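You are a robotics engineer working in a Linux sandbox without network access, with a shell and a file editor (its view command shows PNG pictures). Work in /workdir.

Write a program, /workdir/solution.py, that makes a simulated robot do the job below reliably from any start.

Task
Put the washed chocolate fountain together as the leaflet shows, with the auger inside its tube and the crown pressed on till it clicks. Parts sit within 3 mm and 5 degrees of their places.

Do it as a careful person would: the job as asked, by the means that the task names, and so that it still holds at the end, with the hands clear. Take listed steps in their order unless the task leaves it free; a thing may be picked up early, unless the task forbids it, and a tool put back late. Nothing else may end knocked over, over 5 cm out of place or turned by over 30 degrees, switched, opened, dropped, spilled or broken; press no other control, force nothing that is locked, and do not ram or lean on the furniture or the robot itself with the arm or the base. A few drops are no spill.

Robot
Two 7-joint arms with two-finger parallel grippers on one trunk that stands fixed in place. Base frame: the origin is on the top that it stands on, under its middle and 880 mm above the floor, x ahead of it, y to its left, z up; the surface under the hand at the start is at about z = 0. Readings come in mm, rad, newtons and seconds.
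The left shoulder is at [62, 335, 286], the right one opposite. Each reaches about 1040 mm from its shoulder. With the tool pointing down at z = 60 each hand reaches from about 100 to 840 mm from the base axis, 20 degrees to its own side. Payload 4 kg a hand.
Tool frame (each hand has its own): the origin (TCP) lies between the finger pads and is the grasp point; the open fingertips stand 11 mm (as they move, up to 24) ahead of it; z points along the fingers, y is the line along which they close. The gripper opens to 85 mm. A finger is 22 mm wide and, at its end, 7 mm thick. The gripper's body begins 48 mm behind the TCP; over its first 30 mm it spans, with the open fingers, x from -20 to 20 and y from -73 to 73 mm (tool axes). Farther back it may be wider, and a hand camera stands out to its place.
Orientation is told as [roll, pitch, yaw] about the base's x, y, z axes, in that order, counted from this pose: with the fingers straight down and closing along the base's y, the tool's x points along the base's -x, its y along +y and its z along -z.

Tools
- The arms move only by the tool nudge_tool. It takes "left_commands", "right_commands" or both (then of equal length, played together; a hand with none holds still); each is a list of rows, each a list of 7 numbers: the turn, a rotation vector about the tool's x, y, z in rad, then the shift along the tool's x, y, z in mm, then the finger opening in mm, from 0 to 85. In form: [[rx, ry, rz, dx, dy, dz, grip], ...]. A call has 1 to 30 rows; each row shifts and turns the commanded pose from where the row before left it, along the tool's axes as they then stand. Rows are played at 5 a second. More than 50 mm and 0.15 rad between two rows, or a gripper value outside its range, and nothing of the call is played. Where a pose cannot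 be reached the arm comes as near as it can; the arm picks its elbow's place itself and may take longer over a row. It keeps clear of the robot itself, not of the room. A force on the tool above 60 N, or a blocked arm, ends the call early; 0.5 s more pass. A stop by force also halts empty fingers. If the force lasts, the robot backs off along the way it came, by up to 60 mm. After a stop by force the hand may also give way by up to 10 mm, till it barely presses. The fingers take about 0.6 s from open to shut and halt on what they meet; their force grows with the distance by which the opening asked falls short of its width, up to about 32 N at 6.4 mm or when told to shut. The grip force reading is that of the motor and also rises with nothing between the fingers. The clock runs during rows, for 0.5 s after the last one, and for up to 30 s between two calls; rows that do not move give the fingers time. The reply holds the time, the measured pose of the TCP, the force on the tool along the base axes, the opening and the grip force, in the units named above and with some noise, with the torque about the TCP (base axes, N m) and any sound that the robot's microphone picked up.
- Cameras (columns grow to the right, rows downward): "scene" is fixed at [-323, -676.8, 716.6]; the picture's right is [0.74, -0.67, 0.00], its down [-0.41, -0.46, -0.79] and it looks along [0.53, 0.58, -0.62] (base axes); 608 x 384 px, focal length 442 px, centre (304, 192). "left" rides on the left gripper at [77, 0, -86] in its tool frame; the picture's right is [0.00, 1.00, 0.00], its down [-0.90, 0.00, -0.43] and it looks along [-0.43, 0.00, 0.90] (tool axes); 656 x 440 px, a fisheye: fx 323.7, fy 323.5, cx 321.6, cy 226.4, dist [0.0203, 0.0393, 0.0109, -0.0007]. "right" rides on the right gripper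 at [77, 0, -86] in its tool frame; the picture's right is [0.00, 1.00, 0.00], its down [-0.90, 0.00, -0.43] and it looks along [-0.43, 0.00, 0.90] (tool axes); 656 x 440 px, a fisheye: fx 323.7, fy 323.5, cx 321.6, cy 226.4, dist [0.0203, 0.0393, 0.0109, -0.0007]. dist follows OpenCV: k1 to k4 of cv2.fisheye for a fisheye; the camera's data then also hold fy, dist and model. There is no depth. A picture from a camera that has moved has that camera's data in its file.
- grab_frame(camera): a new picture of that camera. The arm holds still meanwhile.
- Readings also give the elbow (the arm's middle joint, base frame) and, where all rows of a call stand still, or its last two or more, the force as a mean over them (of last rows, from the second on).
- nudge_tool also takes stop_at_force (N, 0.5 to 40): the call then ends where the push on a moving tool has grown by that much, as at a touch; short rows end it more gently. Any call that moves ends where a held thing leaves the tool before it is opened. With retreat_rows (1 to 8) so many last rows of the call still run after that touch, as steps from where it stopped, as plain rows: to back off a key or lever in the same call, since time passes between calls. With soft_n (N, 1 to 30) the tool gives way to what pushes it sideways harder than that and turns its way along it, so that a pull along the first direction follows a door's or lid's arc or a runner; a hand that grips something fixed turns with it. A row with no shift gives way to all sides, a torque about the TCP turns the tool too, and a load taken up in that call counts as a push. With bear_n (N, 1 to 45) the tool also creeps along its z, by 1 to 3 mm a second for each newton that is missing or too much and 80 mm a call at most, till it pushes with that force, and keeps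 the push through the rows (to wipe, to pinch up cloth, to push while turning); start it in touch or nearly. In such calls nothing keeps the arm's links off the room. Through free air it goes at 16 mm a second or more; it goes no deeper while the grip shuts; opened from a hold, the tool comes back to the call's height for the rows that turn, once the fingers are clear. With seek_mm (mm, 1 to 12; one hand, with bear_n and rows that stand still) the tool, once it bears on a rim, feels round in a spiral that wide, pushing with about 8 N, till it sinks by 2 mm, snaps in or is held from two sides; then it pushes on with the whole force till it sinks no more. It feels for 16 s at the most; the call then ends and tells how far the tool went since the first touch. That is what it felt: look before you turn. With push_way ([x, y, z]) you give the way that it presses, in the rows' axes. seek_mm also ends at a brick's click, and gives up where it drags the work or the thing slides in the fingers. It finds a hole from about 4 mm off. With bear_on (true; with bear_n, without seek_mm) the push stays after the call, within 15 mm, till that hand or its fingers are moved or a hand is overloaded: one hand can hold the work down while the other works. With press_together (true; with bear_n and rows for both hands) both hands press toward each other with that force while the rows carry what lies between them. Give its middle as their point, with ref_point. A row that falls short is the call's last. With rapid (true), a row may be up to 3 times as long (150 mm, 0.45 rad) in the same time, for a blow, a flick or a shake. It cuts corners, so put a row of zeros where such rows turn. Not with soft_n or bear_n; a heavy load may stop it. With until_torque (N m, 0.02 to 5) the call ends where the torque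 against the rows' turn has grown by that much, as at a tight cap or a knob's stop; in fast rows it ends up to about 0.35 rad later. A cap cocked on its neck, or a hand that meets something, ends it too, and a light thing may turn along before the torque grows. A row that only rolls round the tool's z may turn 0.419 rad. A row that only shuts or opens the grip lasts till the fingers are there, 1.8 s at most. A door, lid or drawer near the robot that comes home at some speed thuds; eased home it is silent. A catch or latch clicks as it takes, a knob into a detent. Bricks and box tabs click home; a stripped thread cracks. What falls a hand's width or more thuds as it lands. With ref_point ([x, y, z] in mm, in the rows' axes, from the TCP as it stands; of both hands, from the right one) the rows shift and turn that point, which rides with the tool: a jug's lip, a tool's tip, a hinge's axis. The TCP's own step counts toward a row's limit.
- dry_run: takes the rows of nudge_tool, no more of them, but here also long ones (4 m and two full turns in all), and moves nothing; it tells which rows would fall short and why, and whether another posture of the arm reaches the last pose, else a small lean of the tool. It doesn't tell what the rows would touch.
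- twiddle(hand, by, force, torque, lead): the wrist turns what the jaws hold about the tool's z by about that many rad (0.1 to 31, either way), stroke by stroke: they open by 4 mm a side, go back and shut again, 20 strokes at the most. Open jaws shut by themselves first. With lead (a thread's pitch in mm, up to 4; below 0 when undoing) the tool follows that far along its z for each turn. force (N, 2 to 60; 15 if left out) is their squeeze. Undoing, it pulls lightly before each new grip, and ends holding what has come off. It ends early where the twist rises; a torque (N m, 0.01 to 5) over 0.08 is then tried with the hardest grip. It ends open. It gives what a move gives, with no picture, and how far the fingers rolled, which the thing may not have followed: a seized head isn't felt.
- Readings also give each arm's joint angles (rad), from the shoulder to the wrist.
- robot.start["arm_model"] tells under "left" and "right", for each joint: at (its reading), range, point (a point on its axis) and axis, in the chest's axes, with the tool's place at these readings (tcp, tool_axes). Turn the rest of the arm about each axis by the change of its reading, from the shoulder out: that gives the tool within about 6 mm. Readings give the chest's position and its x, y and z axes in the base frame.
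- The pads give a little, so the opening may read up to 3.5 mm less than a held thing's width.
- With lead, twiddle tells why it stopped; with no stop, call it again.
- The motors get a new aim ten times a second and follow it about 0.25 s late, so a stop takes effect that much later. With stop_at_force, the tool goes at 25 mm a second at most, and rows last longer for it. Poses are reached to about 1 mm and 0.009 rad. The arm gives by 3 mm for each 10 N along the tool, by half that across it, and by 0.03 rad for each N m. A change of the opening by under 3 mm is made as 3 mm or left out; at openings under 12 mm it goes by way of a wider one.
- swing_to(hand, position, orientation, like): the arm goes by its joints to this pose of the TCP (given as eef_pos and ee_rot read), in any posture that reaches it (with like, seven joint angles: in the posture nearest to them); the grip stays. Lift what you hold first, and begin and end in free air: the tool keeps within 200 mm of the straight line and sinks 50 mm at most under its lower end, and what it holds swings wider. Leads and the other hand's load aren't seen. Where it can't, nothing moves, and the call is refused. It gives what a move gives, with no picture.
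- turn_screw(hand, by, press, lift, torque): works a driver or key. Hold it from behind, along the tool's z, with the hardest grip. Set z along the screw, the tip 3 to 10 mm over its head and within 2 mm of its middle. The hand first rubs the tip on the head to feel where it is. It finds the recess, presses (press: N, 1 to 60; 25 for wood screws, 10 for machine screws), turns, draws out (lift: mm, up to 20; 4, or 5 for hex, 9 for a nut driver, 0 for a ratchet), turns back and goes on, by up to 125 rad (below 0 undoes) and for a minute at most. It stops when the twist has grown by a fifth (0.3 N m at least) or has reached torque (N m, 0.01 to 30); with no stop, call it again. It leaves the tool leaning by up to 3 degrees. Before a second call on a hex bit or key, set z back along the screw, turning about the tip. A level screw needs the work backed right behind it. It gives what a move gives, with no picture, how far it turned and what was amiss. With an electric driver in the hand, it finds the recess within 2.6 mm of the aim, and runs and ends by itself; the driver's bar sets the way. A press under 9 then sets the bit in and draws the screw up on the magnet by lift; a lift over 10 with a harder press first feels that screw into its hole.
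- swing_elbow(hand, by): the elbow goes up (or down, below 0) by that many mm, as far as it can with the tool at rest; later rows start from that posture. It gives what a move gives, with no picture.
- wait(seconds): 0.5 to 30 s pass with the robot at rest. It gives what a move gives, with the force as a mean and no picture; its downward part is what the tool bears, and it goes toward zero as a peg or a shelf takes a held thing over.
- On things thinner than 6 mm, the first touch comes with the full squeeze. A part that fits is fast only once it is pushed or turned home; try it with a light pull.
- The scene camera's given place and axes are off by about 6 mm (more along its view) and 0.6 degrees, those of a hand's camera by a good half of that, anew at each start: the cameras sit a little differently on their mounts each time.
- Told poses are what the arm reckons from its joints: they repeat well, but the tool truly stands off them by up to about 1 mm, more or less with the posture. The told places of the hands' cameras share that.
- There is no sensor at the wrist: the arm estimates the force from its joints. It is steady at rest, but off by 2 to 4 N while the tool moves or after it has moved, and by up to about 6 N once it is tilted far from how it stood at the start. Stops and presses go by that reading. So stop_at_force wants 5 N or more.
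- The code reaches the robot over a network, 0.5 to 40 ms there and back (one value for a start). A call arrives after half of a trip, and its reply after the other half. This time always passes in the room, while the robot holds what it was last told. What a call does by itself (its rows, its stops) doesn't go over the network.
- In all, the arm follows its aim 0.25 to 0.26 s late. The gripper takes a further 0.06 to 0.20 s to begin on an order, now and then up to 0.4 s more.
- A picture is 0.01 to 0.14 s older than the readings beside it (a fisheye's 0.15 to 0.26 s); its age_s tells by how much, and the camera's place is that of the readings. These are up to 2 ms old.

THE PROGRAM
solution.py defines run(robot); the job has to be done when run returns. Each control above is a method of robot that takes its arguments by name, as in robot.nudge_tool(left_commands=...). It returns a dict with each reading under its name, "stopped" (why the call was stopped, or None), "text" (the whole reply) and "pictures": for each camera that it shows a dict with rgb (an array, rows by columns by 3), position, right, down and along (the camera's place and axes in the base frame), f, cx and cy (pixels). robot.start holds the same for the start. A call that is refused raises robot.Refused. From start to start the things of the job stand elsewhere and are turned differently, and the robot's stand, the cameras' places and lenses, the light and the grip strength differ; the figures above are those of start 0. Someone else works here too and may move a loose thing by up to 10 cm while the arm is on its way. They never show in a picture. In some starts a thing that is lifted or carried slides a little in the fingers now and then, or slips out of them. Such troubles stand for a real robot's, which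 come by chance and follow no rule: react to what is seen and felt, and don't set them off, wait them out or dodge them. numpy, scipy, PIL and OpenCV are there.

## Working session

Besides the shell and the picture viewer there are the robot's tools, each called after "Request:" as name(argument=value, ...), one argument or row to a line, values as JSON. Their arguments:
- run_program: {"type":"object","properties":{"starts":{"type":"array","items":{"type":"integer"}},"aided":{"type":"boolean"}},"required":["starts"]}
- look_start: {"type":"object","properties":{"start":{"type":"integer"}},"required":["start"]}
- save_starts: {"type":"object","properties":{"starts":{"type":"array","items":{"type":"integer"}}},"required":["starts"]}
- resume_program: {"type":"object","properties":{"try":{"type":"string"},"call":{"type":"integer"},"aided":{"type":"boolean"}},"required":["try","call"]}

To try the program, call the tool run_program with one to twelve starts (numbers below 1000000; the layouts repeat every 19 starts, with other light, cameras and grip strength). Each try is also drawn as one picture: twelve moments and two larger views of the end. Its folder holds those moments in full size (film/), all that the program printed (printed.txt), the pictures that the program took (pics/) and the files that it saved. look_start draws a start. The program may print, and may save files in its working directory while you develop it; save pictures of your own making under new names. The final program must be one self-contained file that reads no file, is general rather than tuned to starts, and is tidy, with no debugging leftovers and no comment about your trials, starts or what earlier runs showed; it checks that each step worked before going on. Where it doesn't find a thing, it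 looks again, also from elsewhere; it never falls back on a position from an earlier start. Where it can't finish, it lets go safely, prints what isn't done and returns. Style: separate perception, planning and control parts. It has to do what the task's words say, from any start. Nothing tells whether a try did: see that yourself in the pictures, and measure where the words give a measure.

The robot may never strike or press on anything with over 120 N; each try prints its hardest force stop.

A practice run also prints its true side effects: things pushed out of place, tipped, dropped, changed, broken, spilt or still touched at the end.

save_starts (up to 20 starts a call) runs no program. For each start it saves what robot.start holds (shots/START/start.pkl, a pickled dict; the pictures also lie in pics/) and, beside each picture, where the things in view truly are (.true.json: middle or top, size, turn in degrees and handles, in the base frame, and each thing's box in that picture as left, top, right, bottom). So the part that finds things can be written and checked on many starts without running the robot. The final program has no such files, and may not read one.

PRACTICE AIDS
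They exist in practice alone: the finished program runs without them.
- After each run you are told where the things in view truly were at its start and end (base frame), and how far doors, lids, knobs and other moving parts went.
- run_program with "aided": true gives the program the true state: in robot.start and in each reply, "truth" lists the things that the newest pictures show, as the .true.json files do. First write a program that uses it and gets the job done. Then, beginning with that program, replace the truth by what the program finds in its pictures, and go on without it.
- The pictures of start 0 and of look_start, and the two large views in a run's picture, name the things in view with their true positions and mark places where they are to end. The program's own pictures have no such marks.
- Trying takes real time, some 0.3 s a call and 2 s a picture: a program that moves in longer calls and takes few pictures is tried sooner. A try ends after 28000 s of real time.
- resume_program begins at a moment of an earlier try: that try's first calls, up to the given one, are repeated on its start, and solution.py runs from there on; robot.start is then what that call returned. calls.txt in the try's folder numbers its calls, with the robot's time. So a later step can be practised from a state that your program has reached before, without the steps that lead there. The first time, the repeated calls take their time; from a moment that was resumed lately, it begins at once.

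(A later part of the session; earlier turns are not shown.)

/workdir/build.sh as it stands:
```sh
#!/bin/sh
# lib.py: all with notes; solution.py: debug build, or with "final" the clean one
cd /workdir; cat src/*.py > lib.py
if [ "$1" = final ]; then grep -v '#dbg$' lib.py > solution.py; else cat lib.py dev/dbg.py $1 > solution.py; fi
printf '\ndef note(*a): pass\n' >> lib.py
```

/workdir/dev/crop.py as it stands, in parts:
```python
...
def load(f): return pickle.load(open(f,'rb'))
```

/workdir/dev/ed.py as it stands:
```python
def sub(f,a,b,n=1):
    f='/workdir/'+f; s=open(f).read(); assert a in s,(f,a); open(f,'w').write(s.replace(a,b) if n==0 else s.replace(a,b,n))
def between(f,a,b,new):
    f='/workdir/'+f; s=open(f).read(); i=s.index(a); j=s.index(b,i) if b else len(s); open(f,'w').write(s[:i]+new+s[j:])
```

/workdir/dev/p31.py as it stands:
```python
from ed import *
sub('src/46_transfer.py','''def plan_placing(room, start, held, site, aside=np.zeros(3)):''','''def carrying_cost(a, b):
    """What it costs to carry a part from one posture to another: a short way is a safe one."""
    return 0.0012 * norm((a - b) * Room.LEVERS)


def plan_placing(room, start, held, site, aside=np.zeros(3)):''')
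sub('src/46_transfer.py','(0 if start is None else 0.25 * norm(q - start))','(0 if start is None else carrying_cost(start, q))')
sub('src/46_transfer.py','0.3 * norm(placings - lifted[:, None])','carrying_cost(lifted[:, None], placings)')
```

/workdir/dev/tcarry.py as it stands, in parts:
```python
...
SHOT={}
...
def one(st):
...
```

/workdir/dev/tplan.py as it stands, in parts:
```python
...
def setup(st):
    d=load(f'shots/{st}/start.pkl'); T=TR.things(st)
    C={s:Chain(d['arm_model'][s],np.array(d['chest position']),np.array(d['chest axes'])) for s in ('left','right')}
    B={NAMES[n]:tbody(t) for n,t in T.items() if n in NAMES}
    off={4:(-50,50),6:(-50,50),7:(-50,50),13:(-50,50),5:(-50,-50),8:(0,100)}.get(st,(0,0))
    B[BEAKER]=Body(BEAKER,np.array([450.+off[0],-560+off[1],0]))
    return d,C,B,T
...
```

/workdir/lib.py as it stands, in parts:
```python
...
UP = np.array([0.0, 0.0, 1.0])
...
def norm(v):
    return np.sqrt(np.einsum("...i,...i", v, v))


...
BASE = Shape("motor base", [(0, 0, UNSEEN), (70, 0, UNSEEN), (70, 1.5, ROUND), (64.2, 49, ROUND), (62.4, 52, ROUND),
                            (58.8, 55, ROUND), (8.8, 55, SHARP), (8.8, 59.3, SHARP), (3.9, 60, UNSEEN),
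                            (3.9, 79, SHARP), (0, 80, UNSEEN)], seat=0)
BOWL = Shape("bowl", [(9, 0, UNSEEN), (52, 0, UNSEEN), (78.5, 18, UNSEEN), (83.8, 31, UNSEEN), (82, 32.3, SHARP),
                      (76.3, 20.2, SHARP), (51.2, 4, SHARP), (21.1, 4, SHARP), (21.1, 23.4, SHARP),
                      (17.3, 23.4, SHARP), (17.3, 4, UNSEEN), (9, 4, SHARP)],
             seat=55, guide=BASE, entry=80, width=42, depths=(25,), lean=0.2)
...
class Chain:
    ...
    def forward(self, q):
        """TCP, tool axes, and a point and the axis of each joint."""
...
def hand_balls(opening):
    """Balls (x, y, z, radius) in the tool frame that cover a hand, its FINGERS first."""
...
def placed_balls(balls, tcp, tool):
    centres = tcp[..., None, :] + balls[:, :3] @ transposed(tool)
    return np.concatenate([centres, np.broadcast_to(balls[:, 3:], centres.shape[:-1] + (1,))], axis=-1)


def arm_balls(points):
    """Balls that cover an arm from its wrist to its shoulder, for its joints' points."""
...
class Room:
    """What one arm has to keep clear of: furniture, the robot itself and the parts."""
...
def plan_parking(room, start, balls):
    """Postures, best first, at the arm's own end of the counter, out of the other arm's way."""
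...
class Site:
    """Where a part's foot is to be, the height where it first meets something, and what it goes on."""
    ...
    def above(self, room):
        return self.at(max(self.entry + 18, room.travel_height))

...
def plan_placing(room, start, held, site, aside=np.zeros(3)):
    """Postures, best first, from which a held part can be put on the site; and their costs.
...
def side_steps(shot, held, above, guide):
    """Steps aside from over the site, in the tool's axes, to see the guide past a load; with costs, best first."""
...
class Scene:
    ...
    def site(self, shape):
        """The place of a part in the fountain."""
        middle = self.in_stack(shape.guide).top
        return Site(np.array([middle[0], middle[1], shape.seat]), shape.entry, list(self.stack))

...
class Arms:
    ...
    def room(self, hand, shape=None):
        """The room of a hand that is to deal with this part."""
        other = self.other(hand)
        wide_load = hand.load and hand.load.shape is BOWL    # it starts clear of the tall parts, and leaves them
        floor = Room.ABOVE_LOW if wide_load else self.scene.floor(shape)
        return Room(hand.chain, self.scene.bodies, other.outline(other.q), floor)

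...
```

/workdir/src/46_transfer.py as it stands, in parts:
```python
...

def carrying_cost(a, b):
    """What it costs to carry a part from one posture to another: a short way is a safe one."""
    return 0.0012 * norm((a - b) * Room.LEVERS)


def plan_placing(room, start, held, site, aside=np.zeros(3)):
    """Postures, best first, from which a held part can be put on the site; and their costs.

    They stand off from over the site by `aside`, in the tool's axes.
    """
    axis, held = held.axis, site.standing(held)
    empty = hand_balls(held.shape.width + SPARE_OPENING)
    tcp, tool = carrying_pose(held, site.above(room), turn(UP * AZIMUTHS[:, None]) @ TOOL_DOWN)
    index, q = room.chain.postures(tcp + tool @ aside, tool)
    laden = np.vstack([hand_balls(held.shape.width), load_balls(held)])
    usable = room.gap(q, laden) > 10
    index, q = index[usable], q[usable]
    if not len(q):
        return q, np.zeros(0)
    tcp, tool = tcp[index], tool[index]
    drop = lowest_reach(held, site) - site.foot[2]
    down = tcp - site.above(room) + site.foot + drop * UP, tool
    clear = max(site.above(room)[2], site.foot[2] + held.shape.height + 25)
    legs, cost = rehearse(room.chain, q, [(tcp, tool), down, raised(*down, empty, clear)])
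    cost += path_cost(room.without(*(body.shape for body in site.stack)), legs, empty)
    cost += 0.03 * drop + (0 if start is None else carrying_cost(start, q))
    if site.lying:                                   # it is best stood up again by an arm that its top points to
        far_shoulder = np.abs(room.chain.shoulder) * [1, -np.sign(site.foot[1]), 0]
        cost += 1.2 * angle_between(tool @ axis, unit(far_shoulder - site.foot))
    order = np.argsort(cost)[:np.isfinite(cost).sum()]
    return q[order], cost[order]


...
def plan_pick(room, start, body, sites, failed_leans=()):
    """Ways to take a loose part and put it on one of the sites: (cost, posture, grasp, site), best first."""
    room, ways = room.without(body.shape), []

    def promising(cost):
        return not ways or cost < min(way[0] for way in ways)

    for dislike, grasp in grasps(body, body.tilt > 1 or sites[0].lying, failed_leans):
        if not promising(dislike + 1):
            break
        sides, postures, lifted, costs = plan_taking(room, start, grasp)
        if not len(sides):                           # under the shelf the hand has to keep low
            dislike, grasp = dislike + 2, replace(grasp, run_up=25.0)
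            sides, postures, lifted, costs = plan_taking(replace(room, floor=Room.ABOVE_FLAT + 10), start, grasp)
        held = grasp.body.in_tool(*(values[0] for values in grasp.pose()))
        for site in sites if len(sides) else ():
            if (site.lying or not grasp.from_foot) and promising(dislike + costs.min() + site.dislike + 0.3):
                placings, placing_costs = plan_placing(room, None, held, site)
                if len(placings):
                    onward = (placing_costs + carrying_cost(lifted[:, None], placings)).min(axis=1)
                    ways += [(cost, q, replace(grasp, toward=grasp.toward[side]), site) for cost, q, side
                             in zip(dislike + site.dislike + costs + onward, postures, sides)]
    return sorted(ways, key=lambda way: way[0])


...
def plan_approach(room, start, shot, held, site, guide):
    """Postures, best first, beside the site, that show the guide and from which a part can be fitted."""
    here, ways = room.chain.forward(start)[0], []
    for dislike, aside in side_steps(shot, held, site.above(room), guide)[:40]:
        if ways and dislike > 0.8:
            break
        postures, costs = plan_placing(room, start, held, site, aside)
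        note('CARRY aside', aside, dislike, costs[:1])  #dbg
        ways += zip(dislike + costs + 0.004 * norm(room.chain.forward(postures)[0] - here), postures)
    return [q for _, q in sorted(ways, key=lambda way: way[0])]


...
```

```bash
cd /workdir && export OMP_NUM_THREADS=1; cat > dev/p32.py <<'E'
from ed import *
sub('src/46_transfer.py','''def carrying_cost(a, b):
    """What it costs to carry a part from one posture to another: a short way is a safe one."""
    return 0.0012 * norm((a - b) * Room.LEVERS)
''','''def carrying_cost(chain, a, b):
    """What it costs to carry a part from postures a to b: a short way is a safe one."""
    way = chain.forward(np.linspace(a, b, 5))[0]
    return 0.15 * norm(a - b) + 0.003 * norm(np.diff(way, axis=0)).sum(axis=0)
''')
sub('src/46_transfer.py','carrying_cost(start, q)','carrying_cost(room.chain, start, q)')
sub('src/46_transfer.py','carrying_cost(lifted[:, None], placings)','carrying_cost(room.chain, lifted[:, None], placings)')
sub('src/46_transfer.py','''    here, ways = room.chain.forward(start)[0], []
''','''    ways = []
''')
sub('src/46_transfer.py','dislike + costs + 0.004 * norm(room.chain.forward(postures)[0] - here), postures','dislike + costs, postures')
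E
cd dev && python3 p32.py && cd .. && ./build.sh && time python3 dev/tcarry.py v/carry_new2.pkl 2.6
```

```text
0 spa l [-1.7  1.  -1.   2.   0.2  1.2  2.1] [ 1.8  0.7  0.5  1.4  0.2  1.7 -2.3] [264. 431. 118.] [229.  -9. 229.] via4 len 975 straight 523 direct 455 z 299
2 spa l [-1.9  0.9 -1.1  2.2  0.1  1.   2. ] [ 1.7  0.2  0.   2.3 -2.1 -1.1  0.8] [251. 420. 118.] [277.  48. 229.] via3 len 858 straight 709 direct 389 z 239
4 bow r [ 1.9  0.4  0.9  2.2 -0.1  0.9 -2.2] [ 1.3  0.6  1.5  2.4  2.3 -1.3 -0. ] [ 205. -153.  124.] [ 232. -156.  124.] via3 len 892 straight 631 direct 27 z 297
8 bow r [ 1.6  0.5  0.8  2.   0.   0.8 -1.7] [ 1.4  0.7  1.5  2.3  2.2 -1.3 -0.1] [346. -95. 124.] [ 230. -125.  124.] via2 len 825 straight 584 direct 120 z 302
7 spa l [-2.   1.  -1.   2.   0.2  1.2  2.2] [ 1.8  0.7  0.6  1.5  0.3  1.6 -2.3] [196. 486. 118.] [230.  16. 229.] via4 len 982 straight 569 direct 484 z 326
8 spa l [-1.7  1.  -1.   1.9  0.1  1.2  2.1] [ 1.8  0.7  0.6  1.6  0.3  1.6 -2.3] [275. 450. 118.] [257.  46. 229.] via4 len 976 straight 472 direct 419 z 326
9 spa l [-1.7  0.9 -1.   2.   0.2  1.2  2.1] [ 1.7  0.5 -0.   1.8  0.6  1.5 -2.5] [253. 423. 118.] [192.  11. 229.] via5 len 1013 straight 482 direct 431 z 299
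10 bow r [ 1.6  0.5  0.9  2.2  0.   0.7 -1.8] [ 1.2  0.6  1.5  2.4  2.4 -1.3  0.1] [ 321. -179.  124.] [ 220. -198.  124.] via3 len 1017 straight 582 direct 103 z 264
11 tub l [ 1.2  1.2  0.   0.4 -0.1  1.   0.2] [ 1.5  0.7  0.   1.6  0.7  0.8 -1.7] [ 363. -534.  124.] [ 290. -225.  124.] via4 len 715 straight 323 direct 317 z 226
14 spa l [-1.8  0.9 -1.   2.   0.2  1.2  2.1] [ 1.8  0.7  0.5  1.4  0.4  1.5 -2.2] [233. 432. 118.] [278. -41. 229.] via4 len 1028 straight 591 direct 488 z 299
18 bow r [ 1.6  0.4  1.   2.2 -0.1  0.9 -2.2] [ 1.3  0.6  1.6  2.5  2.4 -1.3  0.1] [ 258. -218.  124.] [ 196. -192.  124.] via4 len 892 straight 640 direct 67 z 260
[(12, 'bowl', 'NONE')]
bowl           n18 lean [0.2 0.4 0.4] cost 2.2 len 445.0 1017.0 xmin [120. 133. 192.] zmax [172. 302.] t 1.1
auger          n19 lean [0.   0.2  0.85] cost 3.5 len 422.0 591.0 xmin [121. 182. 233.] zmax [259. 324.] t 2.0
tube*          n10 lean [1.05 1.05 1.3 ] cost 4.2 len 375.0 715.0 xmin [198. 200. 233.] zmax [200. 257.] t 8.6
tube           n19 lean [0.4 0.4 0.6] cost 2.9 len 329.0 539.0 xmin [190. 195. 216.] zmax [284. 284.] t 2.0
spacer collar  n19 lean [0.85 0.85 0.85] cost 3.9 len 636.0 1028.0 xmin [126. 151. 192.] zmax [239. 326.] t 1.8
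large tier     n19 lean [0.6 0.6 0.6] cost 3.6 len 346.0 452.0 xmin [176. 232. 277.] zmax [234. 260.] t 1.8
middle tier    n19 lean [0.6 0.6 0.6] cost 2.4 len 194.0 254.0 xmin [176. 225. 267.] zmax [234. 234.] t 1.3
small tier     n19 lean [0.6 0.6 0.6] cost 2.1 len 316.0 401.0 xmin [107. 131. 200.] zmax [234. 234.] t 0.9
crown          n19 lean [0.  0.2 0.4] cost 2.0 len 225.0 376.0 xmin [ 95. 159. 211.] zmax [230. 252.] t 1.2
total 3086.260464491549
real	2m45.:00s
user	5m15.511s
sys	0m0.451s
```

```bash
cd /workdir && export OMP_NUM_THREADS=1; cp dev/src_028/*.py src/ && cd dev && python3 p31.py && cat > p32.py <<'E'
from ed import *
sub('src/46_transfer.py','''    return 0.0012 * norm((a - b) * Room.LEVERS)
''','''    wrist_bent_over = a[..., 5] * b[..., 5] < 0
    return 0.0012 * norm((a - b) * Room.LEVERS) + 0.8 * wrist_bent_over
''')
E
python3 p32.py && cd .. && ./build.sh && time python3 dev/tcarry.py v/carry_new3.pkl 1.8
```

```text
8 bow r [ 1.6  0.5  0.8  2.   0.   0.8 -1.7] [ 1.4  0.7  1.5  2.3  2.2 -1.3 -0.1] [346. -95. 124.] [ 230. -125.  124.] via2 len 825 straight 584 direct 120 z 302
7 spa l [ 0.9 -0.9  2.1  2.2  0.2  1.1  2.1] [ 1.8  0.7  0.6  1.5  0.3  1.6 -2.3] [196. 486. 118.] [230.  16. 229.] via2 len 748 straight 747 direct 484 z 366
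10 bow r [ 1.6  0.5  0.9  2.2  0.   0.7 -1.8] [ 1.2  0.6  1.5  2.4  2.4 -1.3  0.1] [ 321. -179.  124.] [ 220. -198.  124.] via3 len 1017 straight 582 direct 103 z 264
8 lar l [-1.5  0.6 -0.7  2.  -0.3  0.7  1.9] [-0.3 -0.3 -1.6  2.2  0.3  1.1 -2. ] [391. 518. 123.] [210. 154. 234.] via3 len 721 straight 459 direct 421 z 253
11 tub l [ 1.2  1.2  0.   0.4 -0.1  1.   0.2] [ 1.5  0.7  0.   1.6  0.7  0.8 -1.7] [ 363. -534.  124.] [ 290. -225.  124.] via4 len 715 straight 323 direct 317 z 226
15 bow r [ 1.6  0.5  0.9  2.2 -0.   0.8 -2. ] [ 1.2  0.6  1.6  2.5  2.4 -1.3  0.1] [ 288. -190.  124.] [ 205. -208.  124.] via3 len 1050 straight 614 direct 85 z 396
14 tub r [-1.8  0.4 -1.   2.  -0.3  1.1  2. ] [-0.8 -0.3 -2.1  1.6  0.3  1.3 -1.7] [ 324. -466.  179.] [220.  11. 284.] via3 len 750 straight 537 direct 499 z 284
16 aug r [-0.6 -0.  -0.   2.2 -0.2  1.1  2. ] [-0.2  0.3 -1.4  2.   0.4  0.9 -0. ] [ 279. -404.  175.] [259. -34. 175.] via3 len 710 straight 396 direct 371 z 248
[(12, 'bowl', 'NONE')]
bowl           n18 lean [0.2 0.2 0.4] cost 1.6 len 440.0 1050.0 xmin [120. 174. 205.] zmax [193. 396.] t 1.1
auger          n19 lean [0.   0.2  0.85] cost 2.6 len 429.0 710.0 xmin [172. 196. 243.] zmax [252. 339.] t 1.7
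tube*          n10 lean [1.05 1.05 1.55] cost 3.8 len 375.0 715.0 xmin [198. 202. 243.] zmax [205. 257.] t 7.6
tube           n19 lean [0.4 0.4 0.6] cost 2.1 len 327.0 750.0 xmin [182. 189. 225.] zmax [284. 284.] t 1.6
spacer collar  n19 lean [0.85 0.85 0.85] cost 3.1 len 532.0 748.0 xmin [127. 165. 191.] zmax [254. 366.] t 1.7
large tier     n19 lean [0.6 0.6 0.6] cost 2.8 len 331.0 721.0 xmin [176. 226. 302.] zmax [234. 253.] t 1.7
middle tier    n19 lean [0.6 0.6 0.6] cost 1.9 len 188.0 254.0 xmin [176. 228. 282.] zmax [234. 234.] t 1.1
small tier     n19 lean [0.6 0.6 0.6] cost 1.5 len 324.0 401.0 xmin [125. 149. 206.] zmax [234. 234.] t 0.8
crown          n19 lean [0.2 0.2 0.4] cost 1.4 len 183.0 280.0 xmin [151. 185. 264.] zmax [230. 230.] t 1.1
total 2927.474650934894
real	2m27.087s
user	4m38.491s
sys	0m0.414s
```

```bash
cd /workdir && export OMP_NUM_THREADS=1; cat > dev/t15.py <<'E'
import sys; sys.argv=sys.argv[:1]
from tcarry import *
for st,qa in ((15,[1.6,0.5,0.9,2.2,0,0.8,-2.0]),(8,[1.6,0.5,0.8,2.0,0,0.8,-1.7])):
    d,C,B,T=setup(st); qa=np.array(qa); s=SHOT[BOWL]; held=s.load
    qo=plan_parking(Room(C['left'],[],[],155),np.zeros(7),hand_balls(85))[0]
    tcp,tool,p,_=C['left'].forward(qo); b=placed_balls(hand_balls(85),tcp,tool); ol=np.vstack([b[b[:,3]>10],arm_balls(p)])
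    room=Room(C['right'],[b for k,b in B.items() if k is not BOWL],ol,90); site=Site(B[BASE].foot+55*UP,80,[B[BASE]])
    print(st,B[BASE].foot)
    for dis,aside in side_steps(s,held,site.above(room),B[BASE])[:14]:
        q,c=plan_placing(room,qa,held,site,aside); print(f'{dis:.2f}',aside.round(),len(q),c[:1],q[:1].round(1))
E
python3 dev/t15.py
```

```text
15 [267.  24.   0.]
0.00 [   0. -240.    0.] 20 [0.94] [[ 1.6  0.9  0.5  1.1 -0.2  1.1 -1.2]]
0.35 [-88. 156. -18.] 16 [0.96] [[ 1.6  0.3  1.2  2.4 -0.7  0.6  1. ]]
0.35 [   0. -180.    0.] 38 [0.67] [[ 1.7  0.7  0.6  1.5 -0.2  0.9 -0.9]]
0.43 [   0. -130.    0.] 48 [0.55] [[ 1.7  0.6  0.6  1.7 -0.3  0.8 -0.8]]
0.43 [-64. 113. -13.] 24 [0.67] [[ 1.7  0.3  1.1  2.3 -0.7  0.6  0.8]]
0.77 [ -88. -156.  -18.] 40 [0.6] [[ 2.   0.6  0.6  1.7 -0.2  0.8 -1. ]]
0.77 [ -0. 180.  -0.] 22 [0.76] [[ 1.7  0.3  1.2  2.4 -0.5  0.5  0.2]]
0.85 [ -64. -113.  -13.] 53 [0.51] [[ 1.9  0.6  0.7  1.8 -0.3  0.8 -0.9]]
1.16 [-47. -82.  -9.] 66 [0.45] [[ 1.8  0.6  0.7  1.8 -0.2  0.8 -1.1]]
1.16 [-47.  82.  -9.] 42 [0.39] [[ 2.   0.5  0.8  2.  -0.2  0.9 -1.9]]
1.27 [ -0. 130.  -0.] 25 [0.49] [[ 2.1  0.4  1.   2.2 -0.2  0.8 -1.8]]
1.62 [-34. -61.  -7.] 76 [0.4] [[ 1.8  0.6  0.7  1.9 -0.2  0.8 -1. ]]
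1.62 [-59. -35. -12.] 70 [0.39] [[ 1.8  0.6  0.7  1.8 -0.2  0.8 -1.3]]
1.62 [-59.  35. -12.] 62 [0.37] [[ 1.9  0.5  0.8  2.  -0.2  0.8 -1.6]]
8 [292. 107.   0.]
0.00 [   0. -240.    0.] 13 [0.86] [[ 1.6  0.5 -0.   1.8  0.1  0.6 -0.4]]
0.35 [-88. 156. -18.] 12 [0.58] [[ 1.7  0.4  1.1  2.3 -0.5  0.5  0.2]]
0.35 [   0. -180.    0.] 39 [0.59] [[ 1.9  0.6  0.6  1.7 -0.4  0.8 -0. ]]
0.43 [   0. -130.    0.] 58 [0.48] [[ 1.8  0.7  0.6  1.6 -0.4  0.8 -0.3]]
0.43 [-64. 113. -13.] 41 [0.37] [[ 1.9  0.5  0.7  1.9 -0.2  0.9 -1.7]]
0.77 [ -88. -156.  -18.] 30 [0.51] [[ 1.9  0.7  0.6  1.6 -0.3  0.8 -0.7]]
0.77 [ -0. 180.  -0.] 18 [0.45] [[ 1.8  0.4  1.   2.2 -0.3  0.6 -0.6]]
0.85 [ -64. -113.  -13.] 62 [0.44] [[ 1.8  0.6  0.6  1.7 -0.3  0.8 -0.6]]
1.16 [-47. -82.  -9.] 65 [0.39] [[ 1.8  0.6  0.6  1.7 -0.3  0.8 -0.5]]
1.16 [-47.  82.  -9.] 48 [0.3] [[ 1.8  0.5  0.8  1.9 -0.2  0.8 -1.3]]
1.27 [ -0. 130.  -0.] 38 [0.32] [[ 1.9  0.5  0.8  2.  -0.2  0.8 -1.5]]
1.62 [-34. -61.  -7.] 71 [0.37] [[ 1.7  0.6  0.7  1.8 -0.3  0.8 -0.5]]
1.62 [-59. -35. -12.] 68 [0.34] [[ 1.8  0.6  0.7  1.8 -0.3  0.8 -0.8]]
1.62 [-59.  35. -12.] 57 [0.3] [[ 1.8  0.5  0.7  1.9 -0.2  0.8 -1. ]]
```

```bash
cd /workdir && export OMP_NUM_THREADS=1; sed -i 's/+ 0.8 \* wrist_bent_over/+ 1.6 * wrist_bent_over/' src/46_transfer.py && ./build.sh && time python3 dev/tcarry.py v/carry_new4.pkl 1.8; python3 - <<'E'
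import pickle
a=pickle.load(open('/workdir/v/carry_old.pkl','rb'));b=pickle.load(open('/workdir/v/carry_new4.pkl','rb'))
for st in range(19):
    print(st,' '.join(f'{r[1][:3]}:{r[2]}{r[3]}' for r in a if r[0]==st and len(r)>3),'\n  ',' '.join(f'{r[1][:3]}:{r[2]}{r[3]}' for r in b if r[0]==st and len(r)>3))
E
```

```text
8 bow r [ 1.6  0.5  0.8  2.   0.   0.8 -1.7] [ 1.4  0.7  1.5  2.3  2.2 -1.3 -0.1] [346. -95. 124.] [ 230. -125.  124.] via2 len 825 straight 584 direct 120 z 302
7 spa l [ 0.9 -0.9  2.1  2.2  0.2  1.1  2.1] [ 1.8  0.7  0.6  1.5  0.3  1.6 -2.3] [196. 486. 118.] [230.  16. 229.] via2 len 748 straight 747 direct 484 z 366
10 bow r [ 1.6  0.5  0.9  2.2  0.   0.7 -1.8] [ 1.2  0.6  1.5  2.4  2.4 -1.3  0.1] [ 321. -179.  124.] [ 220. -198.  124.] via3 len 1017 straight 582 direct 103 z 264
8 lar l [-1.5  0.6 -0.7  2.  -0.3  0.7  1.9] [-0.3 -0.3 -1.6  2.2  0.3  1.1 -2. ] [391. 518. 123.] [210. 154. 234.] via3 len 721 straight 459 direct 421 z 253
11 tub l [ 1.2  1.2  0.   0.4 -0.1  1.   0.2] [ 1.5  0.7  0.   1.6  0.7  0.8 -1.7] [ 363. -534.  124.] [ 290. -225.  124.] via4 len 715 straight 323 direct 317 z 226
14 tub r [-1.8  0.4 -1.   2.  -0.3  1.1  2. ] [-0.8 -0.3 -2.1  1.6  0.3  1.3 -1.7] [ 324. -466.  179.] [220.  11. 284.] via3 len 750 straight 537 direct 499 z 284
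16 aug r [-0.6 -0.  -0.   2.2 -0.2  1.1  2. ] [-0.2  0.3 -1.4  2.   0.4  0.9 -0. ] [ 279. -404.  175.] [259. -34. 175.] via3 len 710 straight 396 direct 371 z 248
[(12, 'bowl', 'NONE')]
bowl           n18 lean [0.2 0.2 0.4] cost 1.6 len 409.0 1017.0 xmin [120. 174. 212.] zmax [193. 302.] t 1.0
auger          n19 lean [0.   0.2  0.85] cost 2.6 len 429.0 710.0 xmin [172. 196. 243.] zmax [252. 339.] t 1.6
tube*          n10 lean [1.05 1.05 1.55] cost 3.8 len 375.0 715.0 xmin [198. 202. 243.] zmax [205. 257.] t 7.1
tube           n19 lean [0.4 0.4 0.6] cost 2.1 len 327.0 750.0 xmin [182. 189. 225.] zmax [284. 284.] t 1.5
spacer collar  n19 lean [0.85 0.85 0.85] cost 3.1 len 532.0 748.0 xmin [127. 165. 191.] zmax [254. 366.] t 1.7
large tier     n19 lean [0.6 0.6 0.6] cost 2.8 len 331.0 721.0 xmin [176. 226. 302.] zmax [234. 253.] t 1.6
middle tier    n19 lean [0.6 0.6 0.6] cost 1.9 len 188.0 254.0 xmin [176. 228. 282.] zmax [234. 234.] t 1.0
small tier     n19 lean [0.6 0.6 0.6] cost 1.5 len 324.0 401.0 xmin [125. 149. 206.] zmax [234. 234.] t 0.7
crown          n19 lean [0.2 0.2 0.4] cost 1.4 len 183.0 280.0 xmin [151. 185. 264.] zmax [230. 230.] t 1.0
total 2898.6020483591947
0 bow:r0.4 aug:r0.2 tub:r1.05 tub:r0.4 spa:l0.85 lar:r0.6 mid:r0.6 sma:l0.6 cro:l0.2 
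   bow:r0.4 aug:r0.2 tub:r1.05 tub:r0.4 spa:r0.85 lar:r0.6 mid:r0.6 sma:l0.6 cro:l0.2
1 bow:r0.2 aug:r0.2 tub:l0.6 spa:l0.85 lar:r0.6 mid:r0.6 sma:l0.6 cro:r0.2 
   bow:r0.2 aug:r0.2 tub:l0.6 spa:r0.85 lar:r0.6 mid:r0.6 sma:l0.6 cro:r0.2
2 bow:r0.4 aug:r0.85 tub:r0.6 spa:l0.85 lar:r0.6 mid:r0.6 sma:l0.6 cro:r0.4 
   bow:r0.4 aug:r0.2 tub:r0.6 spa:l0.85 lar:r0.6 mid:r0.6 sma:l0.6 cro:r0.4
3 bow:r0.4 aug:r0.85 tub:r0.6 spa:l0.85 lar:r0.6 mid:r0.6 sma:l0.6 cro:l0.4 
   bow:r0.4 aug:r0.85 tub:r0.6 spa:l0.85 lar:r0.6 mid:r0.6 sma:l0.6 cro:l0.4
4 bow:l0.2 aug:l0.2 tub:l-1.05 tub:r0.4 spa:l0.85 lar:r0.6 mid:r0.6 sma:l0.6 cro:r0.2 
   bow:l0.2 aug:l0.2 tub:l-1.05 tub:r0.4 spa:l0.85 lar:r0.6 mid:r0.6 sma:l0.6 cro:r0.2
5 bow:l0.2 aug:r0.2 tub:l0.4 spa:l0.85 lar:l0.6 mid:l0.6 sma:l0.6 cro:l0.2 
   bow:l0.2 aug:r0.2 tub:l0.4 spa:l0.85 lar:l0.6 mid:l0.6 sma:l0.6 cro:l0.2
6 bow:r0.2 aug:r0.0 tub:r0.4 spa:l0.85 lar:r0.6 mid:r0.6 sma:l0.6 cro:r0.2 
   bow:r0.2 aug:r0.0 tub:r0.4 spa:l0.85 lar:r0.6 mid:r0.6 sma:l0.6 cro:r0.2
7 bow:r0.2 aug:l0.2 tub:r1.05 tub:r0.4 spa:l0.85 lar:r0.6 mid:l0.6 sma:l0.6 cro:r0.2 
   bow:l0.2 aug:l0.2 tub:r1.05 tub:r0.4 spa:l0.85 lar:r0.6 mid:l0.6 sma:l0.6 cro:r0.2
8 bow:r0.4 aug:l0.2 tub:l1.05 tub:r-1.05 tub:r0.4 spa:l0.85 lar:l0.6 mid:r0.6 sma:l0.6 cro:r0.2 
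   bow:r0.4 aug:l0.2 tub:l1.05 tub:r-1.05 tub:r0.4 spa:l0.85 lar:l0.6 mid:r0.6 sma:r0.6 cro:r0.2
9 bow:r0.2 aug:r0.0 tub:r0.4 spa:l0.85 lar:r0.6 mid:r0.6 sma:l0.6 cro:l0.2 
   bow:r0.2 aug:r0.2 tub:r0.4 spa:l0.85 lar:l0.6 mid:r0.6 sma:l0.6 cro:l0.2
10 bow:r0.4 aug:r0.2 tub:l0.4 spa:l0.85 lar:r0.6 mid:r0.6 sma:l0.6 cro:r0.2 
   bow:r0.4 aug:r0.2 tub:l0.6 spa:l0.85 lar:r0.6 mid:r0.6 sma:l0.6 cro:r0.2
11 bow:r0.2 aug:r0.2 tub:l1.05 tub:l1.3 tub:r0.4 spa:l0.85 lar:r0.6 mid:r0.6 sma:l0.6 cro:l0.2 
   bow:r0.2 aug:r0.2 tub:l-1.05 tub:l1.55 tub:r-1.05 tub:r0.4 spa:l0.85 lar:r0.6 mid:r0.6 sma:l0.6 cro:l0.2
12 aug:l0.2 tub:r-1.05 tub:r0.4 spa:l0.85 lar:r0.6 mid:r0.6 sma:l0.6 cro:l0.2 
   aug:r0.2 tub:r-1.05 tub:r0.4 spa:l0.85 lar:r0.6 mid:r0.6 sma:l0.6 cro:l0.2
13 bow:r0.2 aug:l0.2 tub:r0.4 spa:r0.85 lar:l0.6 mid:r0.6 sma:l0.6 cro:r0.2 
   bow:r0.2 aug:r0.2 tub:r0.4 spa:r0.85 lar:r0.6 mid:r0.6 sma:l0.6 cro:r0.2
14 bow:l0.4 aug:r0.85 tub:r0.6 spa:l0.85 lar:l0.6 mid:l0.6 sma:l0.6 cro:l0.4 
   bow:r0.4 aug:l0.85 tub:r0.6 spa:l0.85 lar:r0.6 mid:l0.6 sma:l0.6 cro:l0.4
15 bow:r0.4 aug:r0.0 tub:l0.4 spa:l0.85 lar:r0.6 mid:l0.6 sma:l0.6 cro:l0.2 
   bow:r0.4 aug:r0.2 tub:l0.4 spa:r0.85 lar:r0.6 mid:l0.6 sma:l0.6 cro:r0.2
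16 bow:r0.4 aug:r0.2 tub:l-1.05 tub:r0.2 spa:l0.85 lar:r0.6 mid:r0.6 sma:l0.6 cro:l0.2 
   bow:r0.4 aug:r0.2 tub:l1.05 tub:r0.4 spa:l0.85 lar:r0.6 mid:r0.6 sma:l0.6 cro:r0.2
17 bow:l0.2 aug:l0.85 tub:l0.6 spa:l0.85 lar:r0.6 mid:r0.6 sma:l0.6 cro:l0.4 
   bow:l0.2 aug:l0.85 tub:l0.6 spa:r0.85 lar:r0.6 mid:r0.6 sma:l0.6 cro:l0.4
18 bow:r0.4 aug:r0.2 tub:r0.4 spa:l0.85 lar:r0.6 mid:r0.6 sma:l0.6 cro:r0.2 
   bow:l0.2 aug:r0.2 tub:r0.4 spa:l0.85 lar:r0.6 mid:r0.6 sma:l0.6 cro:r0.2
real	2m17.198s
user	4m23.317s
sys	0m0.419s
```

```bash
cd /workdir && grep -c "LOWERED" runs/02[4-9]*/log.txt | awk -F: '$2>8' | tr '\n' ' '; echo; for f in runs/02[0-9]*/log.txt; do awk -v f=$(basename $(dirname $f)) '/LOWERED/ && !/step \[0.0,0.0,0.0\]/ {n[$3]++} END {for (k in n) print f,k,n[k]}' $f; done; cat runs/028_start71/printed.txt; awk '{print $1,$2,$4}' runs/028_start71/calls.txt | grep -n grab | awk '{print $1,$2}' | sed 's/^[0-9]*://' | tr '\n' ';'; ls runs/028_start71/pics/*.png | sed 's/.*\///' | sort -n | tr '\n' ' '
```

```text
runs/024_start36/log.txt:37 runs/024_start39/log.txt:9 runs/024_start45/log.txt:12 runs/025_start43/log.txt:13 runs/025_start46/log.txt:10 runs/027_start38/log.txt:21 runs/027_start42/log.txt:17 runs/027_start69/log.txt:13 runs/029_start73/log.txt:23 
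020_start21 auger 2
021_start29 spacer 28
021_start31 tube 7
024_start36 crown 6
024_start36 middle 17
024_start36 bowl 2
024_start45 bowl 3
025_start43 bowl 4
025_start46 tube 1
027_start38 tube 6
027_start42 tube 2
027_start69 tube 4
029_start73 spacer 14
Trouble: the spacer collar did not go onto its place
The fountain is put together.
6 10.7;8 13.1;10 15.8;12 19.2;14 24.8;19 41.4;21 43.8;23 46.8;25 50.6;27 56.0;32 93.5;34 95.3;39 102.6;42 108.3;45 112.3;55 123.5;65 147.0;67 148.6;73 157.1;77 165.7;80 169.6;93 186.9;95 188.7;100 196.0;102 201.2;105 204.6;115 220.0;125 245.8;127 247.6;132 254.3;134 261.0;137 264.5;144 270.2;157 282.4;174 299.0;190 314.0;208 331.0;210 333.2;213 335.9;221 343.0;234 354.8;250 369.7;266 384.6;285 408.3;290 415.9;292 417.8;297 424.2;300 429.0;303 431.7;313 444.4;323 464.9;325 466.5;330 472.6;332 476.6;335 479.2;345 492.2;350 500.5;352 502.1;357 508.4;360 513.3;363 515.9;373 527.0;378 532.6;380 534.3;385 541.0;388 545.9;391 548.3;401 559.8;000_left.png 000_right.png 000_scene.png 007_left.png 010_left.png 012_left.png 015_left.png 018_left.png 025_right.png 027_right.png 030_right.png 032_right.png 035_right.png 042_right.png 044_right.png 050_right.png 054_right.png 058_right.png 069_right.png 082_left.png 084_left.png 091_left.png 096_left.png 100_left.png 114_left.png 117_left.png 122_left.png 125_left.png 128_left.png 139_left.png 151_right.png 153_right.png 158_right.png 161_right.png 164_right.png 171_right.png 185_right.png 203_right.png 220_right.png 239_right.png 241_right.png 244_right.png 253_right.png 266_right.png 283_right.png 300_right.png 320_right.png 325_right.png 327_right.png 333_right.png 336_right.png 339_right.png 350_right.png 360_left.png 363_left.png 368_left.png 370_left.png 373_left.png 384_left.png 389_left.png 391_left.png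 396_left.png 399_left.png 402_left.png 413_left.png 418_left.png 420_left.png 425_left.png 428_left.png 432_left.png 442_left.png 
```

```bash
cd /workdir && sed -n 380,492p runs/029_start73/log.txt | grep -v CARRY | cut -c1-170
```

```text
571 seen <sma 0.74 [245.0,296.9,23.0] t0.0 err[-1.0,-2.1,-0.0]> [0.4,0.2,0.0]
571 still 0.70 of 0.74
574 feel [-7.8,15.9,-25.6] -> [-7.5,16.2,-26.0] F [3.1,-1.3,0.1] False
574 at grip [-0.1,0.4,0.4]
576 gripped 40.80 [2.5,-1.3,0.6] [-0.1,0.4,0.2]
577   shot 66 left wall 606
577 load <sma 0.56 [244.0,296.6,123.2] t0.7 err[-1.0,-1.4,0.2]> change [0.2,-1.3,-0.4] [0.6,0.2,0.4]
582   swing left 1.29 rad 5.4s
582   travel left #0 1.26 rad 5.4s tcp [210.5,67.9,263.0] q [1.7,0.0,0.0,2.2,0.7,1.1,-2.1] qerr 0.03
582   shot 67 left wall 613
582 load <sma 0.58 [215.7,68.3,233.3] t0.2 err[-1.3,0.3,0.3] T1> change [-0.2,0.7,0.7] [-0.2,-0.0,-0.1]
582 marker <bow 0.66 [275.7,34.5,71.1] t0.0 err[-0.3,0.5,0.1]> [-0.7,0.3,-0.0]
582 guide <tub 0.50 [275.4,34.4,129.9] t0.0 err[-0.6,0.4,-0.1]> [0.3,-0.3,-0.1]
585   shot 68 left wall 617
585 load <sma 0.56 [275.1,33.8,229.9] t0.2 err[-0.9,-0.2,-0.1] T1> change [-0.1,0.3,0.4] [0.3,-0.0,0.2]
589 ease [0.1,-0.3,0.1] [-0.0,0.2,0.0] False
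590 feel [-0.0,-0.0,-9.1] -> [0.1,0.0,-9.0] F [-0.4,-1.1,0.1] False
592 feel [-0.0,-0.0,-28.1] -> [-0.5,0.2,-27.4] F [0.0,-1.0,-1.2] False
594 feel [-0.0,-0.0,-12.7] -> [0.3,0.0,-8.8] F [-1.5,0.8,0.8] True
594 LOWERED small tier step [0.0,0.0,0.0] foot [-0.3,-0.1,-0.2] lowest 0.00
596   shot 69 left wall 630
596 ON SITE <sma 0.61 [275.0,34.3,174.4] t0.3 err[-1.0,0.3,0.4]> [-0.4,0.0,0.5] True
604   swing left 1.27 rad 4.1s
604   travel left #0 1.38 rad 6.2s tcp [278.3,164.8,148.9] q [1.7,0.7,1.4,2.2,-0.6,1.1,-2.0] qerr 0.01
604 PICK crown left cost 1.27 lean 0.20 depth 16 toward [-0.4,0.9,0.0]   
604   shot 70 left wall 636
604 seen <cro 0.69 [264.6,186.4,19.4] t0.0 err[-1.4,-1.6,-0.6]> [-2.3,-1.7,-0.3]
604 still 0.71 of 0.69
606   shot 71 left wall 638
606 seen <cro 0.79 [264.6,186.6,21.0] t0.5 err[-1.4,-1.4,1.0]> [0.0,0.2,1.6]
606 still 0.88 of 0.79
610 feel [-3.2,7.0,-34.3] -> [-3.6,7.6,-34.1] F [0.6,-0.9,2.2] False
610 at grip [0.7,-0.1,-0.0]
611 gripped 49.70 [-1.3,-0.7,1.6] [-0.2,0.0,-0.5]
613   shot 72 left wall 645
613 load <cro 0.68 [263.6,186.2,119.5] t0.6 err[-1.4,-0.8,1.5]> change [-0.3,-1.3,-0.0] [-0.1,0.0,-0.0]
618   travel left #0 0.43 rad 5.2s tcp [226.1,17.5,248.2] q [2.1,0.4,1.2,1.8,-0.2,1.2,-1.6] qerr 0.18
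618   shot 73 left wall 653
618 load <cro 0.60 [227.7,20.4,229.9] t0.6 err[-1.3,0.4,1.9]> change [-0.1,0.5,-0.0] [-0.5,-0.1,-0.1]
618 marker <bow 0.65 [274.3,34.2,70.9] t0.0 err[-1.7,0.2,-0.1]> [-1.4,-0.3,-0.3]
618 guide <tub 0.61 [274.6,34.3,130.0] t0.1 err[-1.4,0.3,0.0]> [0.7,0.3,0.0]
620   shot 74 left wall 656
620 load <cro 0.58 [274.2,33.7,226.0] t0.3 err[-0.8,-0.3,2.0] T1> change [-0.0,-0.1,-0.3] [0.2,-0.1,0.0]
624 ease [0.2,-0.0,-0.1] [0.1,0.3,0.0] False
625 feel [-0.0,-0.0,-8.9] -> [-0.1,-0.4,-8.5] F [0.7,-2.0,0.7] False
626   ! ['heard: snap']
626 feel [-0.0,-0.0,-8.4] -> [0.5,0.2,-2.1] F [1.3,-0.4,-0.7] True
626 LOWERED crown step [0.0,0.0,0.0] foot [0.4,-0.1,2.3] lowest 0.00
628 pressed 14.00 [-1.0,0.0,13.2] True
631   shot 75 left wall 671
631 ON SITE <cro 0.61 [274.2,33.6,203.4] t0.3 err[-1.8,-0.4,0.4]> [-0.5,-0.8,1.0] True
639   swing left 1.11 rad 8.2s
643   travel left #0 1.10 rad 12.1s tcp [214.5,610.0,289.7] q [0.9,-0.6,1.3,1.9,0.6,1.4,-1.8] qerr 0.39
643 END wall 679.88
```

```bash
cd /workdir && awk '/PICK spacer/{p=1} /PICK large/{p=0} p' runs/029_start73/log.txt | grep -v CARRY | cut -c1-150
```

```text
380 PICK spacer collar left cost 2.95 lean 0.85 depth 11 toward [0.6,-0.8,-0.0]   
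381   shot 42 left wall 394
381 seen <spa 0.60 [234.4,427.1,17.8] t0.0 err[1.4,0.1,-0.2]> [0.8,-0.9,-0.2]
381 still 0.61 of 0.60
382   shot 43 left wall 396
382 seen <spa 0.61 [234.3,427.2,17.8] t0.0 err[1.3,0.2,-0.2]> [-0.0,0.1,-0.0]
382 still 0.61 of 0.61
386 feel [15.9,-22.0,-23.8] -> [16.6,-22.2,-23.8] F [-2.2,2.9,-0.8] False
386 at grip [0.4,-0.5,0.4]
387 gripped 42.00 [-2.4,3.0,0.0] [0.2,-0.4,0.3]
389   shot 44 left wall 403
389 load <spa 0.62 [234.4,427.0,119.7] t1.1 err[0.4,0.0,1.7]> change [1.0,-0.6,-1.1] [0.7,0.2,0.8]
403   swing left 1.53 rad 6.2s
403   travel left #0 2.64 rad 14.3s tcp [201.2,29.8,248.6] q [1.3,0.6,-0.7,1.8,-2.3,-1.7,0.4] qerr 0.02
403   shot 45 left wall 419
403 load <spa 0.44 [208.2,34.4,220.8] t0.9 err[1.2,1.4,-7.2] T4> change [-6.2,-0.0,4.9] [-0.6,-0.0,-0.7]
403 marker <bow 0.64 [275.7,34.9,71.1] t0.0 err[-1.3,-0.1,0.1]> [-2.9,0.8,-0.0]
403 guide <tub 0.54 [275.2,35.3,130.0] t0.1 err[-0.8,-0.7,0.0]> [-0.5,0.5,0.0]
406   shot 46 left wall 423
406 load <spa 0.49 [276.5,35.8,220.0] t1.1 err[2.5,1.8,-11.0] T4> change [-2.6,0.2,3.3] [-0.4,-0.0,-0.4]
409 ease [0.2,-0.1,0.6] [0.1,0.1,0.0] False
411 feel [-0.0,-0.0,-9.5] -> [-0.4,-0.4,-10.1] F [1.1,-0.7,1.4] False
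412 feel [-0.0,-0.0,-107.4] -> [0.5,0.6,-5.1] F [-0.2,0.2,0.3] True
412 LOWERED spacer collar step [0.0,0.0,0.0] foot [0.2,0.1,110.3] lowest 0.00
412   shot 47 left wall 431
412 load <spa 0.49 [275.9,35.5,202.5] t0.3 err[1.9,1.5,-11.5] T3> change [-0.2,0.2,1.3] [0.1,0.1,0.1]
416 ease [-0.1,0.1,-0.4] [-0.3,-0.1,-0.0] False
418 feel [-0.0,-0.0,-8.6] -> [-0.2,0.2,-3.3] F [-0.5,-0.9,0.9] True
418 LOWERED spacer collar step [0.0,0.0,0.0] foot [-0.3,0.1,109.6] lowest 0.00
420 feel [-0.0,-0.0,-9.9] -> [-0.7,-0.2,-4.0] F [0.3,-0.6,-0.3] True
420 LOWERED spacer collar step [0.8,0.0,0.0] foot [0.9,-0.3,109.6] lowest 0.00
424 feel [-0.0,-0.0,-10.1] -> [-0.5,-0.5,-3.9] F [-0.3,-1.9,1.8] True
424 LOWERED spacer collar step [-0.7,0.6,0.0] foot [-0.7,0.0,109.8] lowest 0.00
424   shot 48 left wall 444
424 load <spa 0.46 [274.2,35.4,201.7] t0.6 err[2.2,1.4,-12.3] T3> change [-0.3,0.1,0.4] [-0.2,0.0,-0.2]
428 ease [0.4,-0.0,-0.0] [0.0,0.2,-0.1] False
429 feel [-0.0,-0.0,-8.9] -> [-0.2,0.3,-3.4] F [0.2,-1.4,3.0] True
429 LOWERED spacer collar step [0.1,-1.1,0.0] foot [0.1,-0.8,109.3] lowest 0.00
432 feel [-0.0,-0.0,-9.8] -> [-0.6,-0.4,-4.1] F [0.4,0.7,1.1] True
432 LOWERED spacer collar step [0.7,1.0,0.0] foot [0.5,1.2,109.1] lowest 0.00
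435 feel [-0.0,-0.0,-10.3] -> [-0.5,0.3,-4.3] F [1.5,-1.2,-0.5] True
435 LOWERED spacer collar step [-1.3,-0.2,0.0] foot [-0.9,-0.3,109.1] lowest 0.00
438 feel [-0.0,-0.0,-10.1] -> [-0.1,0.5,-4.1] F [-0.3,-0.9,1.3] True
438 LOWERED spacer collar step [1.3,-0.8,0.0] foot [1.0,-0.1,109.1] lowest 0.00
439   shot 49 left wall 460
439 load <spa 0.47 [276.2,35.2,201.6] t0.7 err[2.2,2.2,-12.4] T3> change [-0.3,-0.3,0.3] [0.5,0.2,0.5]
442 ease [-0.2,0.1,0.3] [0.0,-0.1,0.1] False
444 feel [-0.0,-0.0,-9.3] -> [-0.1,0.1,-3.4] F [-0.4,-1.1,1.8] True
444 LOWERED spacer collar step [-0.4,1.6,0.0] foot [-0.5,1.7,109.0] lowest 0.00
447 feel [-0.0,-0.0,-9.8] -> [-1.0,-0.3,-3.8] F [-0.3,-0.4,1.1] True
447 LOWERED spacer collar step [-0.8,-1.6,0.0] foot [-1.7,-1.9,108.9] lowest 0.00
450 feel [-0.0,-0.0,-9.9] -> [0.1,0.1,-4.6] F [0.5,-0.5,1.2] True
450 LOWERED spacer collar step [1.8,0.7,0.0] foot [1.1,0.7,108.2] lowest 0.00
452 feel [-0.0,-0.0,-10.5] -> [0.1,0.1,-3.9] F [-1.0,-0.9,2.0] True
452 LOWERED spacer collar step [-1.9,0.8,0.0] foot [-2.1,0.1,108.8] lowest 0.00
453   shot 50 left wall 477
453 load <spa 0.43 [273.1,35.0,201.6] t0.2 err[3.1,1.0,-13.4] T3> change [-0.3,0.3,0.0] [-0.1,-0.1,-0.1]
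457 ease [0.2,0.5,-0.6] [0.2,-0.1,0.1] False
458 feel [-0.0,-0.0,-8.4] -> [0.0,-0.3,-2.4] F [0.1,0.4,2.8] True
458 LOWERED spacer collar step [0.9,-2.0,0.0] foot [1.2,-1.7,108.8] lowest 0.00
461 feel [-0.0,-0.0,-9.8] -> [-0.3,-0.1,-3.9] F [-1.6,-0.7,2.3] True
461 LOWERED spacer collar step [0.7,2.2,0.0] foot [0.8,2.1,108.7] lowest 0.00
464 feel [-0.0,-0.0,-9.8] -> [0.2,0.0,-4.1] F [-0.2,-1.0,1.8] True
464 LOWERED spacer collar step [-2.1,-1.2,0.0] foot [-1.8,-0.8,108.4] lowest 0.00
467 feel [-0.0,-0.0,-9.4] -> [-0.5,-0.1,-8.6] F [0.6,-0.9,0.5] False
472 feel [-0.0,-0.0,-95.2] -> [0.1,-0.9,-95.4] F [1.2,0.5,2.0] False
473 feel [-0.0,-0.0,-11.8] -> [0.1,0.1,-11.7] F [-0.6,-0.2,0.6] False
473 LOWERED spacer collar step [2.5,-0.6,0.0] foot [2.3,-1.0,-3.9] lowest 0.00
476   shot 51 left wall 501
476 ON SITE <spa 0.57 [275.0,34.5,89.1] t0.5 err[-1.0,0.5,0.1]> [-0.2,-0.8,0.3] True
485   swing left 1.79 rad 7.0s
494   travel left #0 2.48 rad 15.7s tcp [362.7,306.0,143.2] q [1.5,1.0,1.5,2.2,-0.5,0.9,-1.2] qerr 0.37
```

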